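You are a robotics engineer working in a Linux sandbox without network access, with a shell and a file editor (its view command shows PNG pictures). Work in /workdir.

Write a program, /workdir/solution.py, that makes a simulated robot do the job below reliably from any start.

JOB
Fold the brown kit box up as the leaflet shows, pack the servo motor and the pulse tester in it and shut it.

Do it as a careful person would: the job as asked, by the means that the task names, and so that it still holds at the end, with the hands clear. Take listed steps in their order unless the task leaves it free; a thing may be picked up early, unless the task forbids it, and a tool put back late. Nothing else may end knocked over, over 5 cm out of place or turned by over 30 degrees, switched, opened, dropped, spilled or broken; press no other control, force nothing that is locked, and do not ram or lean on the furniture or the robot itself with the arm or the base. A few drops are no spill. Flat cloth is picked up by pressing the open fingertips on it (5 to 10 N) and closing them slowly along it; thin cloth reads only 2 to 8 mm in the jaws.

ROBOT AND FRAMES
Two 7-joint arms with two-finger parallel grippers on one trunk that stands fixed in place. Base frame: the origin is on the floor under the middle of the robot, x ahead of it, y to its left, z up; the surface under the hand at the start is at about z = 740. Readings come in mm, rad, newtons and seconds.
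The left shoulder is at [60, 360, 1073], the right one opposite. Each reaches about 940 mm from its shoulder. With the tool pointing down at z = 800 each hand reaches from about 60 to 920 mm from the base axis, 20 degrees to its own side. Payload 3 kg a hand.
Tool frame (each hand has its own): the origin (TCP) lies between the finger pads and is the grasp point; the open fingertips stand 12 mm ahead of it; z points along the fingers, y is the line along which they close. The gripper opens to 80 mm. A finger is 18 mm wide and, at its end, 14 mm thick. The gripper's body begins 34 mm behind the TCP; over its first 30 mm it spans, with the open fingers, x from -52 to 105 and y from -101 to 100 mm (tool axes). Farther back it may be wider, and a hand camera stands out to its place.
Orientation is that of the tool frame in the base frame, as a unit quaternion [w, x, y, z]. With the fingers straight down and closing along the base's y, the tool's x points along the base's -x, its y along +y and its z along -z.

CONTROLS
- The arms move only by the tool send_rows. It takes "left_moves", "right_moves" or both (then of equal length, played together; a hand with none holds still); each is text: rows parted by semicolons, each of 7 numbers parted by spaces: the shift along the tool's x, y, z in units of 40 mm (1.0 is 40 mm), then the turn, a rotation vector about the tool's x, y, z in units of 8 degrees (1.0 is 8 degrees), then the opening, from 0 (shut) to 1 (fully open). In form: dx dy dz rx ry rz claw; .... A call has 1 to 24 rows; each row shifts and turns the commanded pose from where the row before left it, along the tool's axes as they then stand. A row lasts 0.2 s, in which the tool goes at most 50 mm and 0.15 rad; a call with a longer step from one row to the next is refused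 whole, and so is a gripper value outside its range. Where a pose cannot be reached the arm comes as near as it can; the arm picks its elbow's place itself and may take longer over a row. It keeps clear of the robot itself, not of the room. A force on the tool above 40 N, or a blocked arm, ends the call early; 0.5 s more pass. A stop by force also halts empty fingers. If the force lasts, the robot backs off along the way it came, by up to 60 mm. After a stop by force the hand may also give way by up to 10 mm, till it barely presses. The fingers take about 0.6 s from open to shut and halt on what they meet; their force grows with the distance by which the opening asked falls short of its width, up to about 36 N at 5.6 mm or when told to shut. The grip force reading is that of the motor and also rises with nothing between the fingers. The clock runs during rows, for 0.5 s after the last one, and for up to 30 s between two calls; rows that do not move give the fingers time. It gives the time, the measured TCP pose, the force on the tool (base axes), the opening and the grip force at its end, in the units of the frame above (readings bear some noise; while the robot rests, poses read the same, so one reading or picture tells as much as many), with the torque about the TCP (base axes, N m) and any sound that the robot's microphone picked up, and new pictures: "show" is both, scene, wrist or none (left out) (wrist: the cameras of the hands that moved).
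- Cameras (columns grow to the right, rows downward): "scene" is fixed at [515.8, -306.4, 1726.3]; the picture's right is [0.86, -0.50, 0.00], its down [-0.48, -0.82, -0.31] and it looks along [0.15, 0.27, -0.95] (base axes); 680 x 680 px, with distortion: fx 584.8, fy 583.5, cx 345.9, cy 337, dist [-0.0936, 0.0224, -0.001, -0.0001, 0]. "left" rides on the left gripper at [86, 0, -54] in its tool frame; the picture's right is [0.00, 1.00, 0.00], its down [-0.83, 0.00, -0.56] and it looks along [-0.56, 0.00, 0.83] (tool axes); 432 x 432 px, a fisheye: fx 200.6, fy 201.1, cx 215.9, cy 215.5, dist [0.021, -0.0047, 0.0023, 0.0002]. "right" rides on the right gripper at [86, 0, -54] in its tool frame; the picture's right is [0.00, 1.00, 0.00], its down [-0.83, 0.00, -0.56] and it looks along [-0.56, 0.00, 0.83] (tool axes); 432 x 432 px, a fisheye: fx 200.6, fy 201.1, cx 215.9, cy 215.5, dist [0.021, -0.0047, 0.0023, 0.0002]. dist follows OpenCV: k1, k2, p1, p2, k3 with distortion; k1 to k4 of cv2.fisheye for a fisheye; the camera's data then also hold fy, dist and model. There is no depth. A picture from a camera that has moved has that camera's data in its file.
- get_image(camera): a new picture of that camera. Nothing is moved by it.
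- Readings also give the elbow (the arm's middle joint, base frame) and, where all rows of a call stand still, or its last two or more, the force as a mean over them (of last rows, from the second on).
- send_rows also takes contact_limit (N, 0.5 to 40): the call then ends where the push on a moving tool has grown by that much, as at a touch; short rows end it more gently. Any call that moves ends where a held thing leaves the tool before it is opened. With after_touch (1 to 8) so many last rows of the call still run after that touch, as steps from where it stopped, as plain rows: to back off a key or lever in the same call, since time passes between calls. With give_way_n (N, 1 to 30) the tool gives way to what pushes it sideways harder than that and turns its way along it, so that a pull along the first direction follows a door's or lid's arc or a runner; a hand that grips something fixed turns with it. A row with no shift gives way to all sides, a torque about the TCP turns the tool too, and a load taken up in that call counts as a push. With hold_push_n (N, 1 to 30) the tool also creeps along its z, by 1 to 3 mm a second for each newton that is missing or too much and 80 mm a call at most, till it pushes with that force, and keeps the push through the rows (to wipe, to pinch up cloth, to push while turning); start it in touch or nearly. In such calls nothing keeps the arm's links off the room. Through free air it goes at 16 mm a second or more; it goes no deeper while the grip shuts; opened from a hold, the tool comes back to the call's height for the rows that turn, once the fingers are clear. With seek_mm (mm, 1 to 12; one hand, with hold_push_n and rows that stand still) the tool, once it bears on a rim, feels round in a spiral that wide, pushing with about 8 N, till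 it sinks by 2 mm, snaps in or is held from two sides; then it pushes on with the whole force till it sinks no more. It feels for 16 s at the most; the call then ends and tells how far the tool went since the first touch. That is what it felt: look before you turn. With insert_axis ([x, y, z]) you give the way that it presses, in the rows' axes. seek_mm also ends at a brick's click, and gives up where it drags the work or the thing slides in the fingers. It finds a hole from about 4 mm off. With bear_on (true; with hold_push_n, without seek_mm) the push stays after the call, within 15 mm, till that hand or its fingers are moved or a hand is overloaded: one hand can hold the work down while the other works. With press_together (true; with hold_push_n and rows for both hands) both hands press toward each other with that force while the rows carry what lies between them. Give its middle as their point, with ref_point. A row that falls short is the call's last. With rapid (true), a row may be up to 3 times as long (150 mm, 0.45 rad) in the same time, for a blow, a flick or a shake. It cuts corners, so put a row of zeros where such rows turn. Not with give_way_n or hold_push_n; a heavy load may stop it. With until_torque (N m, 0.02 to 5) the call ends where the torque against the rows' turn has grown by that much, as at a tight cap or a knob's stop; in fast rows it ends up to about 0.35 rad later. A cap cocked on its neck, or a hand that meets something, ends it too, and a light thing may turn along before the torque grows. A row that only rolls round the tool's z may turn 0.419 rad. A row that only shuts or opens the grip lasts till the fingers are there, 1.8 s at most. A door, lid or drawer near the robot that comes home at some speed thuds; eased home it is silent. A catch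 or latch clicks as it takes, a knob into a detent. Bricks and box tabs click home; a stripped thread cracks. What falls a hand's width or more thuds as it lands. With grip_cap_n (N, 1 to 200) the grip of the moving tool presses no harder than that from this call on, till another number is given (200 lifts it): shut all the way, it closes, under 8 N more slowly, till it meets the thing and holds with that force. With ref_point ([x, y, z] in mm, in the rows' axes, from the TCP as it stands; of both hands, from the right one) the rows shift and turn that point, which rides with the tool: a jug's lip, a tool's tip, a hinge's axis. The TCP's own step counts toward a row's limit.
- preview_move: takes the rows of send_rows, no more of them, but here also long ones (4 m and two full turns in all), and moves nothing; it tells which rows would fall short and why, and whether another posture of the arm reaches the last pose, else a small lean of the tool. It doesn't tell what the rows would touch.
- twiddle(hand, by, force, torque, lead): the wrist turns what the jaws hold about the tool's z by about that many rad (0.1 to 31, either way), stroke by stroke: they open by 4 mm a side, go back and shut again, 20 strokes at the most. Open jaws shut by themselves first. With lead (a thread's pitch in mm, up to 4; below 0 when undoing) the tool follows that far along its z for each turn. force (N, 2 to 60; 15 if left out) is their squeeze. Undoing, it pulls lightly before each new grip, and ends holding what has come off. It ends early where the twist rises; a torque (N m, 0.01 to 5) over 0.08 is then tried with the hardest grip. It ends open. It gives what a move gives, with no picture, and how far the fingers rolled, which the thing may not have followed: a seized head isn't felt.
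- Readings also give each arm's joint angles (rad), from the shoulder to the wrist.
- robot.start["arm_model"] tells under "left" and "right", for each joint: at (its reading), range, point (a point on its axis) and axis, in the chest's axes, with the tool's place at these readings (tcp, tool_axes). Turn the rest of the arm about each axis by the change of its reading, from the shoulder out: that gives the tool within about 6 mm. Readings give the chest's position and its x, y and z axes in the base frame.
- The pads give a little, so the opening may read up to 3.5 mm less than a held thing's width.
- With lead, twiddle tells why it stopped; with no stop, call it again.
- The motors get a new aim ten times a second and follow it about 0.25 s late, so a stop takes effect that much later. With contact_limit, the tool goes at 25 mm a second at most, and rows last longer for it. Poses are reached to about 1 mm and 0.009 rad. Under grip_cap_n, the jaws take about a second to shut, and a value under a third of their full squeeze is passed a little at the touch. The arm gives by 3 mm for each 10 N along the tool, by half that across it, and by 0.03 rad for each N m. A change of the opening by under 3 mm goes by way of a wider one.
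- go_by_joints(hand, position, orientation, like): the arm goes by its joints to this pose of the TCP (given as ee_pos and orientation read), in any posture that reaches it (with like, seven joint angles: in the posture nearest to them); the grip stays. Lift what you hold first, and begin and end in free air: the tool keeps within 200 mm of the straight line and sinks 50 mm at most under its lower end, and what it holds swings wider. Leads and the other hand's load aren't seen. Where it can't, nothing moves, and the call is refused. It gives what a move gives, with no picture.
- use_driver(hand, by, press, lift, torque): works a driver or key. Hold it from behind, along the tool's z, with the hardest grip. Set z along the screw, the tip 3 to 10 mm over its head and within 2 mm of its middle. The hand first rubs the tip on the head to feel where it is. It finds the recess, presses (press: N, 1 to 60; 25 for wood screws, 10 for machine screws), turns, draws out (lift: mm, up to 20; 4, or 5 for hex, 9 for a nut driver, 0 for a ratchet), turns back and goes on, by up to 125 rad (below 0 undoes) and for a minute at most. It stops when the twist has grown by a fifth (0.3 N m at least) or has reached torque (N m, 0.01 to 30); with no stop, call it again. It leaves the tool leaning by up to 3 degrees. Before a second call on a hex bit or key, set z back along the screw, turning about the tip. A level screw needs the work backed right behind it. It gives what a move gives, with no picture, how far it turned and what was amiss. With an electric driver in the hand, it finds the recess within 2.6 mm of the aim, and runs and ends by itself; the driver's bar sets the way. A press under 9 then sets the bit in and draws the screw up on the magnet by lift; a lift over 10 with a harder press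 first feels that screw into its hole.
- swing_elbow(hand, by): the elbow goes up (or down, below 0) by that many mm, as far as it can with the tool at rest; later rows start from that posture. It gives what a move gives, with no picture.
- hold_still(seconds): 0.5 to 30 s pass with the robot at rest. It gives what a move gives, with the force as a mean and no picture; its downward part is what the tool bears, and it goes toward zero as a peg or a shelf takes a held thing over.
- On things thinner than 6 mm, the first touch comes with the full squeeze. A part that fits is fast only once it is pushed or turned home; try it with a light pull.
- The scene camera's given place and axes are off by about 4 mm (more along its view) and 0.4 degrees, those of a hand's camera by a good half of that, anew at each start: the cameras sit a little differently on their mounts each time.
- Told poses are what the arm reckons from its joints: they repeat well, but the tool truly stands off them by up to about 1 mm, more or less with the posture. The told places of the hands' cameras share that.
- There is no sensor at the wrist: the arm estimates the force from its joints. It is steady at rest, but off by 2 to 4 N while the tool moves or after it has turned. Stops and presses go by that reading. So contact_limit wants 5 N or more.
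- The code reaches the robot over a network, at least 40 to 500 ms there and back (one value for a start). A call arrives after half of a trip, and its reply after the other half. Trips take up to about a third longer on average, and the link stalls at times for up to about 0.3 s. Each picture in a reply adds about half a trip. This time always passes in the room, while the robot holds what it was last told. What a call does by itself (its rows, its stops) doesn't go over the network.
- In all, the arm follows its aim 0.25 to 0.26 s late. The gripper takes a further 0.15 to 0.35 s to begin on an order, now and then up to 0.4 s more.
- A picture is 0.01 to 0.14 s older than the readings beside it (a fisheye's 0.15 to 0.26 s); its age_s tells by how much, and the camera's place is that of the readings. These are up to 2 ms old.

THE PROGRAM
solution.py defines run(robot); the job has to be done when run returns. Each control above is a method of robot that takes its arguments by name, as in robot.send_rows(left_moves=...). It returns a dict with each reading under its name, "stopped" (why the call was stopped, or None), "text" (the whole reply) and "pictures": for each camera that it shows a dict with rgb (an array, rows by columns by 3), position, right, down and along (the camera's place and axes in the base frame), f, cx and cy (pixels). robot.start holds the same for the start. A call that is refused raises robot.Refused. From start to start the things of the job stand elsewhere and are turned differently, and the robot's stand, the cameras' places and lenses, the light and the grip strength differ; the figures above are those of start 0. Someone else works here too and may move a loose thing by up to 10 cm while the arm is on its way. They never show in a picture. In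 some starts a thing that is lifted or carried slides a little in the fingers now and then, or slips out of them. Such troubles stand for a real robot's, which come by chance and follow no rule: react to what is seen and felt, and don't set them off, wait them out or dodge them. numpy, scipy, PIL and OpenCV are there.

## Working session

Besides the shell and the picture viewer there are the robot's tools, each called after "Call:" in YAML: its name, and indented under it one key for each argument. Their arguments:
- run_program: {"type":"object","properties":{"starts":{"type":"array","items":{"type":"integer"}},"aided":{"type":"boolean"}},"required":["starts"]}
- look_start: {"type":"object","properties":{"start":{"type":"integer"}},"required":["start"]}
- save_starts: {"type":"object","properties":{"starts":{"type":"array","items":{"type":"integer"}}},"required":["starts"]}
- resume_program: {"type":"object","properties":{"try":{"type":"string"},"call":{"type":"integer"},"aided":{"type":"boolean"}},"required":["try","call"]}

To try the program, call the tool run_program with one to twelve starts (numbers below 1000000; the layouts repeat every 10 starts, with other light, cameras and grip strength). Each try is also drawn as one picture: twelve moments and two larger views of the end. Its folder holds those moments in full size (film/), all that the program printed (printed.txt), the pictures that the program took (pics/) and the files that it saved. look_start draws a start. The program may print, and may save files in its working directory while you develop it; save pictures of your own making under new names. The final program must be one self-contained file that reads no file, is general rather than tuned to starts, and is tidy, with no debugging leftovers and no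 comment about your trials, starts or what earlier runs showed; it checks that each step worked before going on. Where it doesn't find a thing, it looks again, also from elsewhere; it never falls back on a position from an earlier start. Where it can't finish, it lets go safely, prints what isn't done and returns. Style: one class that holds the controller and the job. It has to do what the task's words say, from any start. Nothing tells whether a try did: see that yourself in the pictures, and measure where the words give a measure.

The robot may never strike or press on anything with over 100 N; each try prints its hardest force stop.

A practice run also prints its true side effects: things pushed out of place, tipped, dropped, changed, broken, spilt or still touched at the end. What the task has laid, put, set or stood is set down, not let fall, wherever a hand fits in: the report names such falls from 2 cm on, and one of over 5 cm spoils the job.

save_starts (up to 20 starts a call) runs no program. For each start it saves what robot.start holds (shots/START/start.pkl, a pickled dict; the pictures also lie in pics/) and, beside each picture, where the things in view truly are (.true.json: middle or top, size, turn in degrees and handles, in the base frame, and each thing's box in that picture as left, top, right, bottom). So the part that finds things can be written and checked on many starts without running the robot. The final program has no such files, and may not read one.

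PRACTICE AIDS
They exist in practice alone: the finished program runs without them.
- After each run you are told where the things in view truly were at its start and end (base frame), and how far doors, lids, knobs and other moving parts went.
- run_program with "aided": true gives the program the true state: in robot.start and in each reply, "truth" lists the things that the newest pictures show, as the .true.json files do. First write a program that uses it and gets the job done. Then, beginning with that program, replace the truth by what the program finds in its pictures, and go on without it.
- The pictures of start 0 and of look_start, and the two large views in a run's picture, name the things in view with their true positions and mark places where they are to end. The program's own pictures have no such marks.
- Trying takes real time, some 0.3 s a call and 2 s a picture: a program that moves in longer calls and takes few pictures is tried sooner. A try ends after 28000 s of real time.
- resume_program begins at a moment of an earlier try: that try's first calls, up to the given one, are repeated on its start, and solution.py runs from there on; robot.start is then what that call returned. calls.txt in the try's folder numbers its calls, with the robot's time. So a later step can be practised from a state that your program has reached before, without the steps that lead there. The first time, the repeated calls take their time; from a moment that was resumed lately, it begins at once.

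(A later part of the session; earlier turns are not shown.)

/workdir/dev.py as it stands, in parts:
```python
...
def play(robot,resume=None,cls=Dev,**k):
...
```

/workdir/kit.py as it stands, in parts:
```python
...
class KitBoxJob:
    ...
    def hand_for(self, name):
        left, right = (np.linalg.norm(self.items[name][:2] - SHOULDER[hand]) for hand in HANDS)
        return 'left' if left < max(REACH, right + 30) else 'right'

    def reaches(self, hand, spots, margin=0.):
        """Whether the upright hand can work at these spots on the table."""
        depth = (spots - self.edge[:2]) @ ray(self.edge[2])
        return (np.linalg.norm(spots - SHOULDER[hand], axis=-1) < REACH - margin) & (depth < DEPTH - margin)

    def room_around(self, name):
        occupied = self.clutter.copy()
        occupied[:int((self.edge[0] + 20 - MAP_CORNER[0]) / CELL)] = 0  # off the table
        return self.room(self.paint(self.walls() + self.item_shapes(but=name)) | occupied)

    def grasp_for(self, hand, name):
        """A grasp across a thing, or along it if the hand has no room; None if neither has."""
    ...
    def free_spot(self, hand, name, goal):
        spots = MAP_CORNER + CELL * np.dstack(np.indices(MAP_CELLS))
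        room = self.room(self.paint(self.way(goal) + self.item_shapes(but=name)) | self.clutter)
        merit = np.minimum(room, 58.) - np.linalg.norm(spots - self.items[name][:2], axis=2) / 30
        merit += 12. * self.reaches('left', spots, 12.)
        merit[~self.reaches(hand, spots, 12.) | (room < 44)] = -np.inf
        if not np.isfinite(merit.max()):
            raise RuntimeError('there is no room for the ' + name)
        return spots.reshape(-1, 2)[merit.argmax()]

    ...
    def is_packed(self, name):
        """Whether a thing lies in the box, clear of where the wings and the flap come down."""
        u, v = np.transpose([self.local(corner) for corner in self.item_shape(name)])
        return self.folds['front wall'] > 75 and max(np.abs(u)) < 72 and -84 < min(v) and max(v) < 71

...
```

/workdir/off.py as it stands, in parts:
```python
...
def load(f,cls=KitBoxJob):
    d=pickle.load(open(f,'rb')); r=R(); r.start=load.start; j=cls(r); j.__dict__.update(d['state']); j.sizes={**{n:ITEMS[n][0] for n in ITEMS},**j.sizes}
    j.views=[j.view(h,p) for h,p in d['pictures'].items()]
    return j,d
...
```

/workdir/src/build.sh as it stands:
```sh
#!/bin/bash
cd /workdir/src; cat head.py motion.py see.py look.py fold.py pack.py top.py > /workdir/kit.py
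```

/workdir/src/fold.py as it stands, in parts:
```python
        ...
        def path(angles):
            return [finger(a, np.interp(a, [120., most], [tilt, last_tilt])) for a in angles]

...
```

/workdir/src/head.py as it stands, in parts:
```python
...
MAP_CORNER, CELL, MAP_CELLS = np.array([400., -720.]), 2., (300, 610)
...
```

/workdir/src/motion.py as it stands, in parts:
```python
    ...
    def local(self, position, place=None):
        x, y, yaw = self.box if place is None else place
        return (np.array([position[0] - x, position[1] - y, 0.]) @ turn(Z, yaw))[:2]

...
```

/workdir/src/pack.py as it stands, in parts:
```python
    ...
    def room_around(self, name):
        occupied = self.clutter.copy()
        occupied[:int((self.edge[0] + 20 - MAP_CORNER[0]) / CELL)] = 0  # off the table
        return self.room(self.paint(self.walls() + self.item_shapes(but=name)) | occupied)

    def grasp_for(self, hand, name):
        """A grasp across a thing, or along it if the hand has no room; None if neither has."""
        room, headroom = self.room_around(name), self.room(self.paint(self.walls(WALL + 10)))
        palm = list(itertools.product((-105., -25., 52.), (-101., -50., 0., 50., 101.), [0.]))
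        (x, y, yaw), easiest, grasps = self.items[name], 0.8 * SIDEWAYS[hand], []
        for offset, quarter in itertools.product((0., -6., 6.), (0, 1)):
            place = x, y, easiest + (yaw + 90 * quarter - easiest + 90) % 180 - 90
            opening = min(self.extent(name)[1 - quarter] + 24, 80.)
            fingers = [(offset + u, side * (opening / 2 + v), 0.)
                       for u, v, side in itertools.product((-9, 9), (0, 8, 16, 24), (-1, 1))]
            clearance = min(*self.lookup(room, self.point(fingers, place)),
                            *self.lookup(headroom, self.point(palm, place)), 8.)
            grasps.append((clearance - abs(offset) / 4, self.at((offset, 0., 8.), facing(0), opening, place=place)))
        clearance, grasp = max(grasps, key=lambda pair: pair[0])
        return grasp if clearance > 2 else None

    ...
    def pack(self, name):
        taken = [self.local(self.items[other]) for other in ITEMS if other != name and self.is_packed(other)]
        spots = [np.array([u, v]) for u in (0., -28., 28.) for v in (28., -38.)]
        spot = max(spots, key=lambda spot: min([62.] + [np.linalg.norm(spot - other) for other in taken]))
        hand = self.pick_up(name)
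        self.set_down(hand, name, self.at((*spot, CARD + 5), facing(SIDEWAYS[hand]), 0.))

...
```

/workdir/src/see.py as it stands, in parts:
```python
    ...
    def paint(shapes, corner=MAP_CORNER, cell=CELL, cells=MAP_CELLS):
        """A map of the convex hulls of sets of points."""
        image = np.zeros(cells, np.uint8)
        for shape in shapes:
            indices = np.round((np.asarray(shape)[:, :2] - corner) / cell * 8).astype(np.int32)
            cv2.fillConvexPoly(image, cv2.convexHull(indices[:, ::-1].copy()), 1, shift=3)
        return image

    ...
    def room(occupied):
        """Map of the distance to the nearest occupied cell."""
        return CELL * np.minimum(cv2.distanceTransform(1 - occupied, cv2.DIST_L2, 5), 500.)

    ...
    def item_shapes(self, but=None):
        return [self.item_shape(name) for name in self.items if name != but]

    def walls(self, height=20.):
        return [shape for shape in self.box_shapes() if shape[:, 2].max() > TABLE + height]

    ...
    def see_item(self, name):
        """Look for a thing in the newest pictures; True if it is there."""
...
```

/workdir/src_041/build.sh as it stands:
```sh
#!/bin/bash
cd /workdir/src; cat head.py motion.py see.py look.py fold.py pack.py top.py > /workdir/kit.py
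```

```bash
cd /workdir; cat off.py | head -40; cat > tg.py <<'E'
from off import *
for f in [f for g in sys.argv[1:] for f in sorted(glob.glob(g+'/item_*.pkl'))]:
    j,d=load(f); n=d['name']
    if len(j.views)>1 or not j.see_item(n): continue
    hand=j.hand_for(n); g=j.grasp_for(hand,n); uv=j.local(j.items[n])
    inside=j.folds['front wall']>75 and max(abs(uv))<85
    if inside and j.is_packed(n): continue
    if g is None or g[2]>75 or np.linalg.norm(g[0][:2]-j.items[n][:2])>1: print(f[5:],hand,j.items[n].round(),uv.round(),j.reaches(hand,j.items[n][:2]),None if g is None else (g[2],np.linalg.norm(g[0][:2]-j.items[n][:2]).round()))
E
python tg.py 'runs/043*'
```

```text
import pickle,glob,sys,time,numpy as np,cv2
from kit import *
from dev import SHORT
class R: pass
def load(f,cls=KitBoxJob):
    d=pickle.load(open(f,'rb')); r=R(); r.start=load.start; j=cls(r); j.__dict__.update(d['state']); j.sizes={**{n:ITEMS[n][0] for n in ITEMS},**j.sizes}
    j.views=[j.view(h,p) for h,p in d['pictures'].items()]
    return j,d
load.start=pickle.load(open('/workdir/shots/0/start.pkl','rb'))
def tbox(d): b=d['T']['box']; return np.array(b['centre'][:2]+[b['yaw']%360-180])
def tfolds(d): return {n:d['T'][n]['now'] if n in d['T'] else 0. for n in HINGES}
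def titem(d,n): t=d['T'][n]; return np.array(t['centre'][:2]+[t['yaw']],float)
def sheet(tiles,cols,name='s'):
    tiles=list(tiles)
    while len(tiles)%cols: tiles.append(np.zeros_like(tiles[0]))
    cv2.imwrite(f'/workdir/v/{name}.png',np.vstack([np.hstack(tiles[i:i+cols]) for i in range(0,len(tiles),cols)]))
043_start50/item_0298_s.pkl left [626.  12. 106.] [48. 53.] True None
043_start50/item_0300_s.pkl left [626.  12. 106.] [48. 53.] True None
043_start51/item_0262_s.pkl left [596.  90. 166.] [ 24. 130.] True (80.0, np.float64(0.0))
043_start51/item_0264_s.pkl left [597.  90. 170.] [ 24. 129.] True (80.0, np.float64(0.0))
043_start51/item_0297_p.pkl left [618. -67.  -1.] [ 45. -28.] True (80.0, np.float64(0.0))
043_start51/item_0299_p.pkl left [618. -68.   0.] [ 45. -29.] True (80.0, np.float64(0.0))
043_start51/item_0309_p.pkl left [620. -76.  -3.] [ 45. -29.] True (80.0, np.float64(0.0))
043_start51/item_0311_p.pkl left [620. -75.  -3.] [ 45. -28.] True (80.0, np.float64(0.0))
043_start52/item_0267_s.pkl left [698. -22.  87.] [120.  20.] True (np.float64(78.0), np.float64(0.0))
043_start52/item_0269_s.pkl left [697. -22.  89.] [120.  20.] True (np.float64(78.0), np.float64(0.0))
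043_start52/item_0271_s.pkl left [698. -22.  89.] [120.  20.] True (np.float64(78.0), np.float64(0.0))
043_start52/item_0310_p.pkl left [600.  21. 160.] [21. 60.] True None
043_start52/item_0312_p.pkl left [611.  21. 166.] [32. 59.] True None
043_start52/item_0314_p.pkl left [610.  21. 167.] [31. 60.] True None
043_start52/item_0322_p.pkl left [624. -10. 170.] [46. 29.] True None
043_start52/item_0328_p.pkl left [624. -11. 171.] [46. 29.] True None
043_start52/item_0330_p.pkl left [623. -12. 171.] [46. 27.] True None
043_start52/item_0337_p.pkl left [622. -32. 171.] [45.  8.] True None
043_start52/item_0345_p.pkl left [623. -33. 172.] [46.  6.] True None
043_start52/item_0347_p.pkl left [622. -35. 172.] [46.  4.] True None
043_start52/item_0359_p.pkl left [622. -18. 171.] [45. 22.] True None
043_start52/item_0361_p.pkl left [622. -18. 172.] [44. 22.] True None
043_start52/item_0368_p.pkl left [627. -23.  -3.] [50. 16.] True None
043_start52/item_0370_p.pkl left [627. -24. 177.] [50. 16.] True None
043_start52/item_0377_p.pkl left [622. -47.   5.] [46. -7.] True (np.float64(64.0), np.float64(6.0))
043_start54/item_0316_p.pkl left [650.  -2.  90.] [78. 38.] True None
043_start54/item_0318_p.pkl left [660.  -6.  90.] [87. 34.] True None
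043_start54/item_0320_p.pkl left [649.  -5.  89.] [77. 34.] True None
043_start54/item_0328_p.pkl left [712.  -1.  90.] [140.  39.] True (80.0, np.float64(0.0))
043_start54/item_0330_p.pkl left [711.  -1.  90.] [139.  39.] True (80.0, np.float64(0.0))
043_start56/item_0262_p.pkl left [651. 121.  85.] [ 76. 159.] True (80.0, np.float64(6.0))
043_start56/item_0321_s.pkl left [552.  15. 178.] [-22.  52.] True None
043_start56/item_0323_s.pkl left [594.  30. 138.] [20. 67.] True (np.float64(78.0), np.float64(6.0))
043_start56/item_0325_s.pkl left [585.  28. 150.] [11. 65.] True None
043_start56/item_0327_s.pkl left [587.  27. 144.] [13. 64.] True None
043_start56/item_0334_s.pkl left [639.  13.  72.] [65. 50.] True (80.0, np.float64(0.0))
043_start56/item_0336_s.pkl left [636.  12.  76.] [62. 50.] True None
043_start56/item_0343_s.pkl left [626. -20.  69.] [52. 17.] True None
043_start56/item_0350_s.pkl left [627. -51.  70.] [ 53. -14.] True None
043_start57/item_0318_p.pkl left [628.   4.  61.] [55. 42.] True None
043_start57/item_0320_p.pkl left [628.   4.  59.] [55. 42.] True None
043_start57/item_0327_p.pkl left [628. -30.  61.] [55.  7.] True None
043_start58/item_0253_p.pkl left [710. -44.  91.] [137.  -4.] True (80.0, np.float64(0.0))
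043_start58/item_0255_p.pkl left [713. -42.  92.] [140.  -2.] True (80.0, np.float64(0.0))
043_start58/item_0257_p.pkl left [712. -43.  92.] [139.  -2.] True (80.0, np.float64(0.0))
043_start58/item_0300_s.pkl left [635.  27.  -1.] [65. 67.] True (np.float64(70.0), np.float64(6.0))
043_start58/item_0302_s.pkl left [646.  20.  -3.] [76. 59.] True (np.float64(70.0), np.float64(6.0))
043_start58/item_0304_s.pkl left [638.  29.  90.] [68. 68.] True (np.float64(78.0), np.float64(6.0))
043_start58/item_0313_s.pkl left [645.  20.   0.] [75. 59.] True (np.float64(70.0), np.float64(6.0))
043_start58/item_0315_s.pkl left [639.  27.  90.] [69. 67.] True (np.float64(78.0), np.float64(6.0))
043_start58/item_0324_s.pkl left [646.  19.  -1.] [76. 59.] True (np.float64(70.0), np.float64(6.0))
043_start58/item_0326_s.pkl left [639.  27.  90.] [69. 67.] True (np.float64(78.0), np.float64(6.0))
043_start58/item_0335_s.pkl left [644.  19.   0.] [75. 58.] True (np.float64(70.0), np.float64(6.0))
043_start58/item_0337_s.pkl left [639.  33.  87.] [70. 73.] True (np.float64(78.0), np.float64(6.0))
043_start58/item_0346_s.pkl left [646.  31.   0.] [76. 70.] True (np.float64(70.0), np.float64(6.0))
043_start58/item_0348_s.pkl left [639.  26.  90.] [69. 65.] True (np.float64(78.0), np.float64(6.0))
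043_start58/item_0357_s.pkl left [646.  34. 179.] [76. 73.] True (np.float64(70.0), np.float64(6.0))
043_start59/item_0269_s.pkl left [520.   9.  80.] [-52.  47.] True (np.float64(70.0), np.float64(6.0))
043_start59/item_0328_p.pkl left [617.  51. 144.] [44. 90.] True None
043_start59/item_0330_p.pkl left [632.  39. 149.] [60. 78.] True (80.0, np.float64(6.0))
043_start59/item_0332_p.pkl left [623.  43. 139.] [51. 82.] True None
043_start59/item_0344_p.pkl left [619.  57. 123.] [46. 96.] True None
043_start59/item_0346_p.pkl left [629.  45. 139.] [57. 84.] True (80.0, np.float64(6.0))
043_start59/item_0355_p.pkl left [624.  49. 135.] [52. 88.] True None
043_start59/item_0357_p.pkl left [630.  49. 144.] [58. 88.] True (80.0, np.float64(6.0))
```

```bash
cd /workdir; python - <<'E'
def sub(p,a,b):
    s=open(p).read(); assert s.count(a)==1,(p,a,s.count(a)); open(p,'w').write(s.replace(a,b))
sub('src/pack.py','''        occupied = self.clutter.copy()
        occupied[:int((self.edge[0] + 20 - MAP_CORNER[0]) / CELL)] = 0  # off the table
        return self.room(self.paint(self.walls() + self.item_shapes(but=name)) | occupied)
''','''        """Map of the room for a fingertip; a wall takes more of it, since the fingers thicken upward."""
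        occupied = self.clutter.copy()
        occupied[:int((self.edge[0] + 20 - MAP_CORNER[0]) / CELL)] = 0  # off the table
        occupied |= self.paint(self.item_shapes(but=name))
        return np.minimum(self.room(occupied), self.room(self.paint(self.walls())) - 8)
''')
sub('src/pack.py',"(0, 8, 16, 24)","(0, 8, 16)")
E
src/build.sh; python tg.py 'runs/043_start5[6]' | head -3; cat > solution.py <<'E'
import sys; sys.path.insert(0,'/workdir')
import dev
def run(robot): dev.play(robot,use_truth=False)
E
```

```text
043_start56/item_0262_p.pkl left [651. 121.  85.] [ 76. 159.] True (80.0, np.float64(6.0))
043_start56/item_0321_s.pkl left [552.  15. 178.] [-22.  52.] True None
043_start56/item_0323_s.pkl left [594.  30. 138.] [20. 67.] True None
```

```bash
cd /workdir; cat > tg2.py <<'E'
from off import *
j,d=load('runs/043_start56/item_0262_p.pkl'); n=d['name']; j.see_item(n); print(j.items,j.box)
r=j.room_around(n); im=np.dstack([j.clutter*120,j.paint(j.item_shapes())*200,j.paint(j.walls())*200]).astype(np.uint8)
im=cv2.resize(im[40:250,300:560],None,fx=2,fy=2,interpolation=0)
pic=j.views[0]['lens']['rgb'][:420,:,::-1]
cv2.imwrite('v/s.png',np.hstack([im[::-1,::-1],pic]))
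E
python tg2.py
```

```text
{'servo motor': array([729.4, 125.2, 132. ]), 'pulse tester': array([650.7, 121.1,  85. ])} [573.4 -36.8  -0.6]
```

View /workdir/v/s.png

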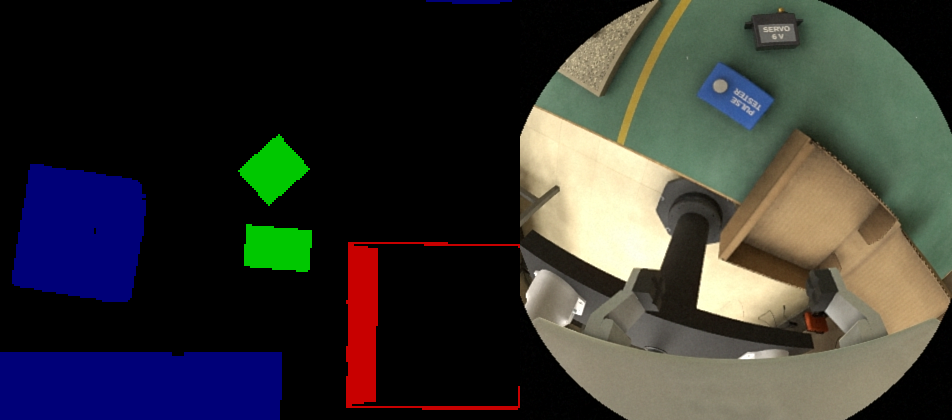

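```bash
cd /workdir; sed -i 's/merit = np.minimum(room, 58.)/merit = np.minimum(room, 68.)/' src/pack.py; src/build.sh; grep -n "minimum(room, 68" kit.py
```

```text
1274:        merit = np.minimum(room, 68.) - np.linalg.norm(spots - self.items[name][:2], axis=2) / 30
```

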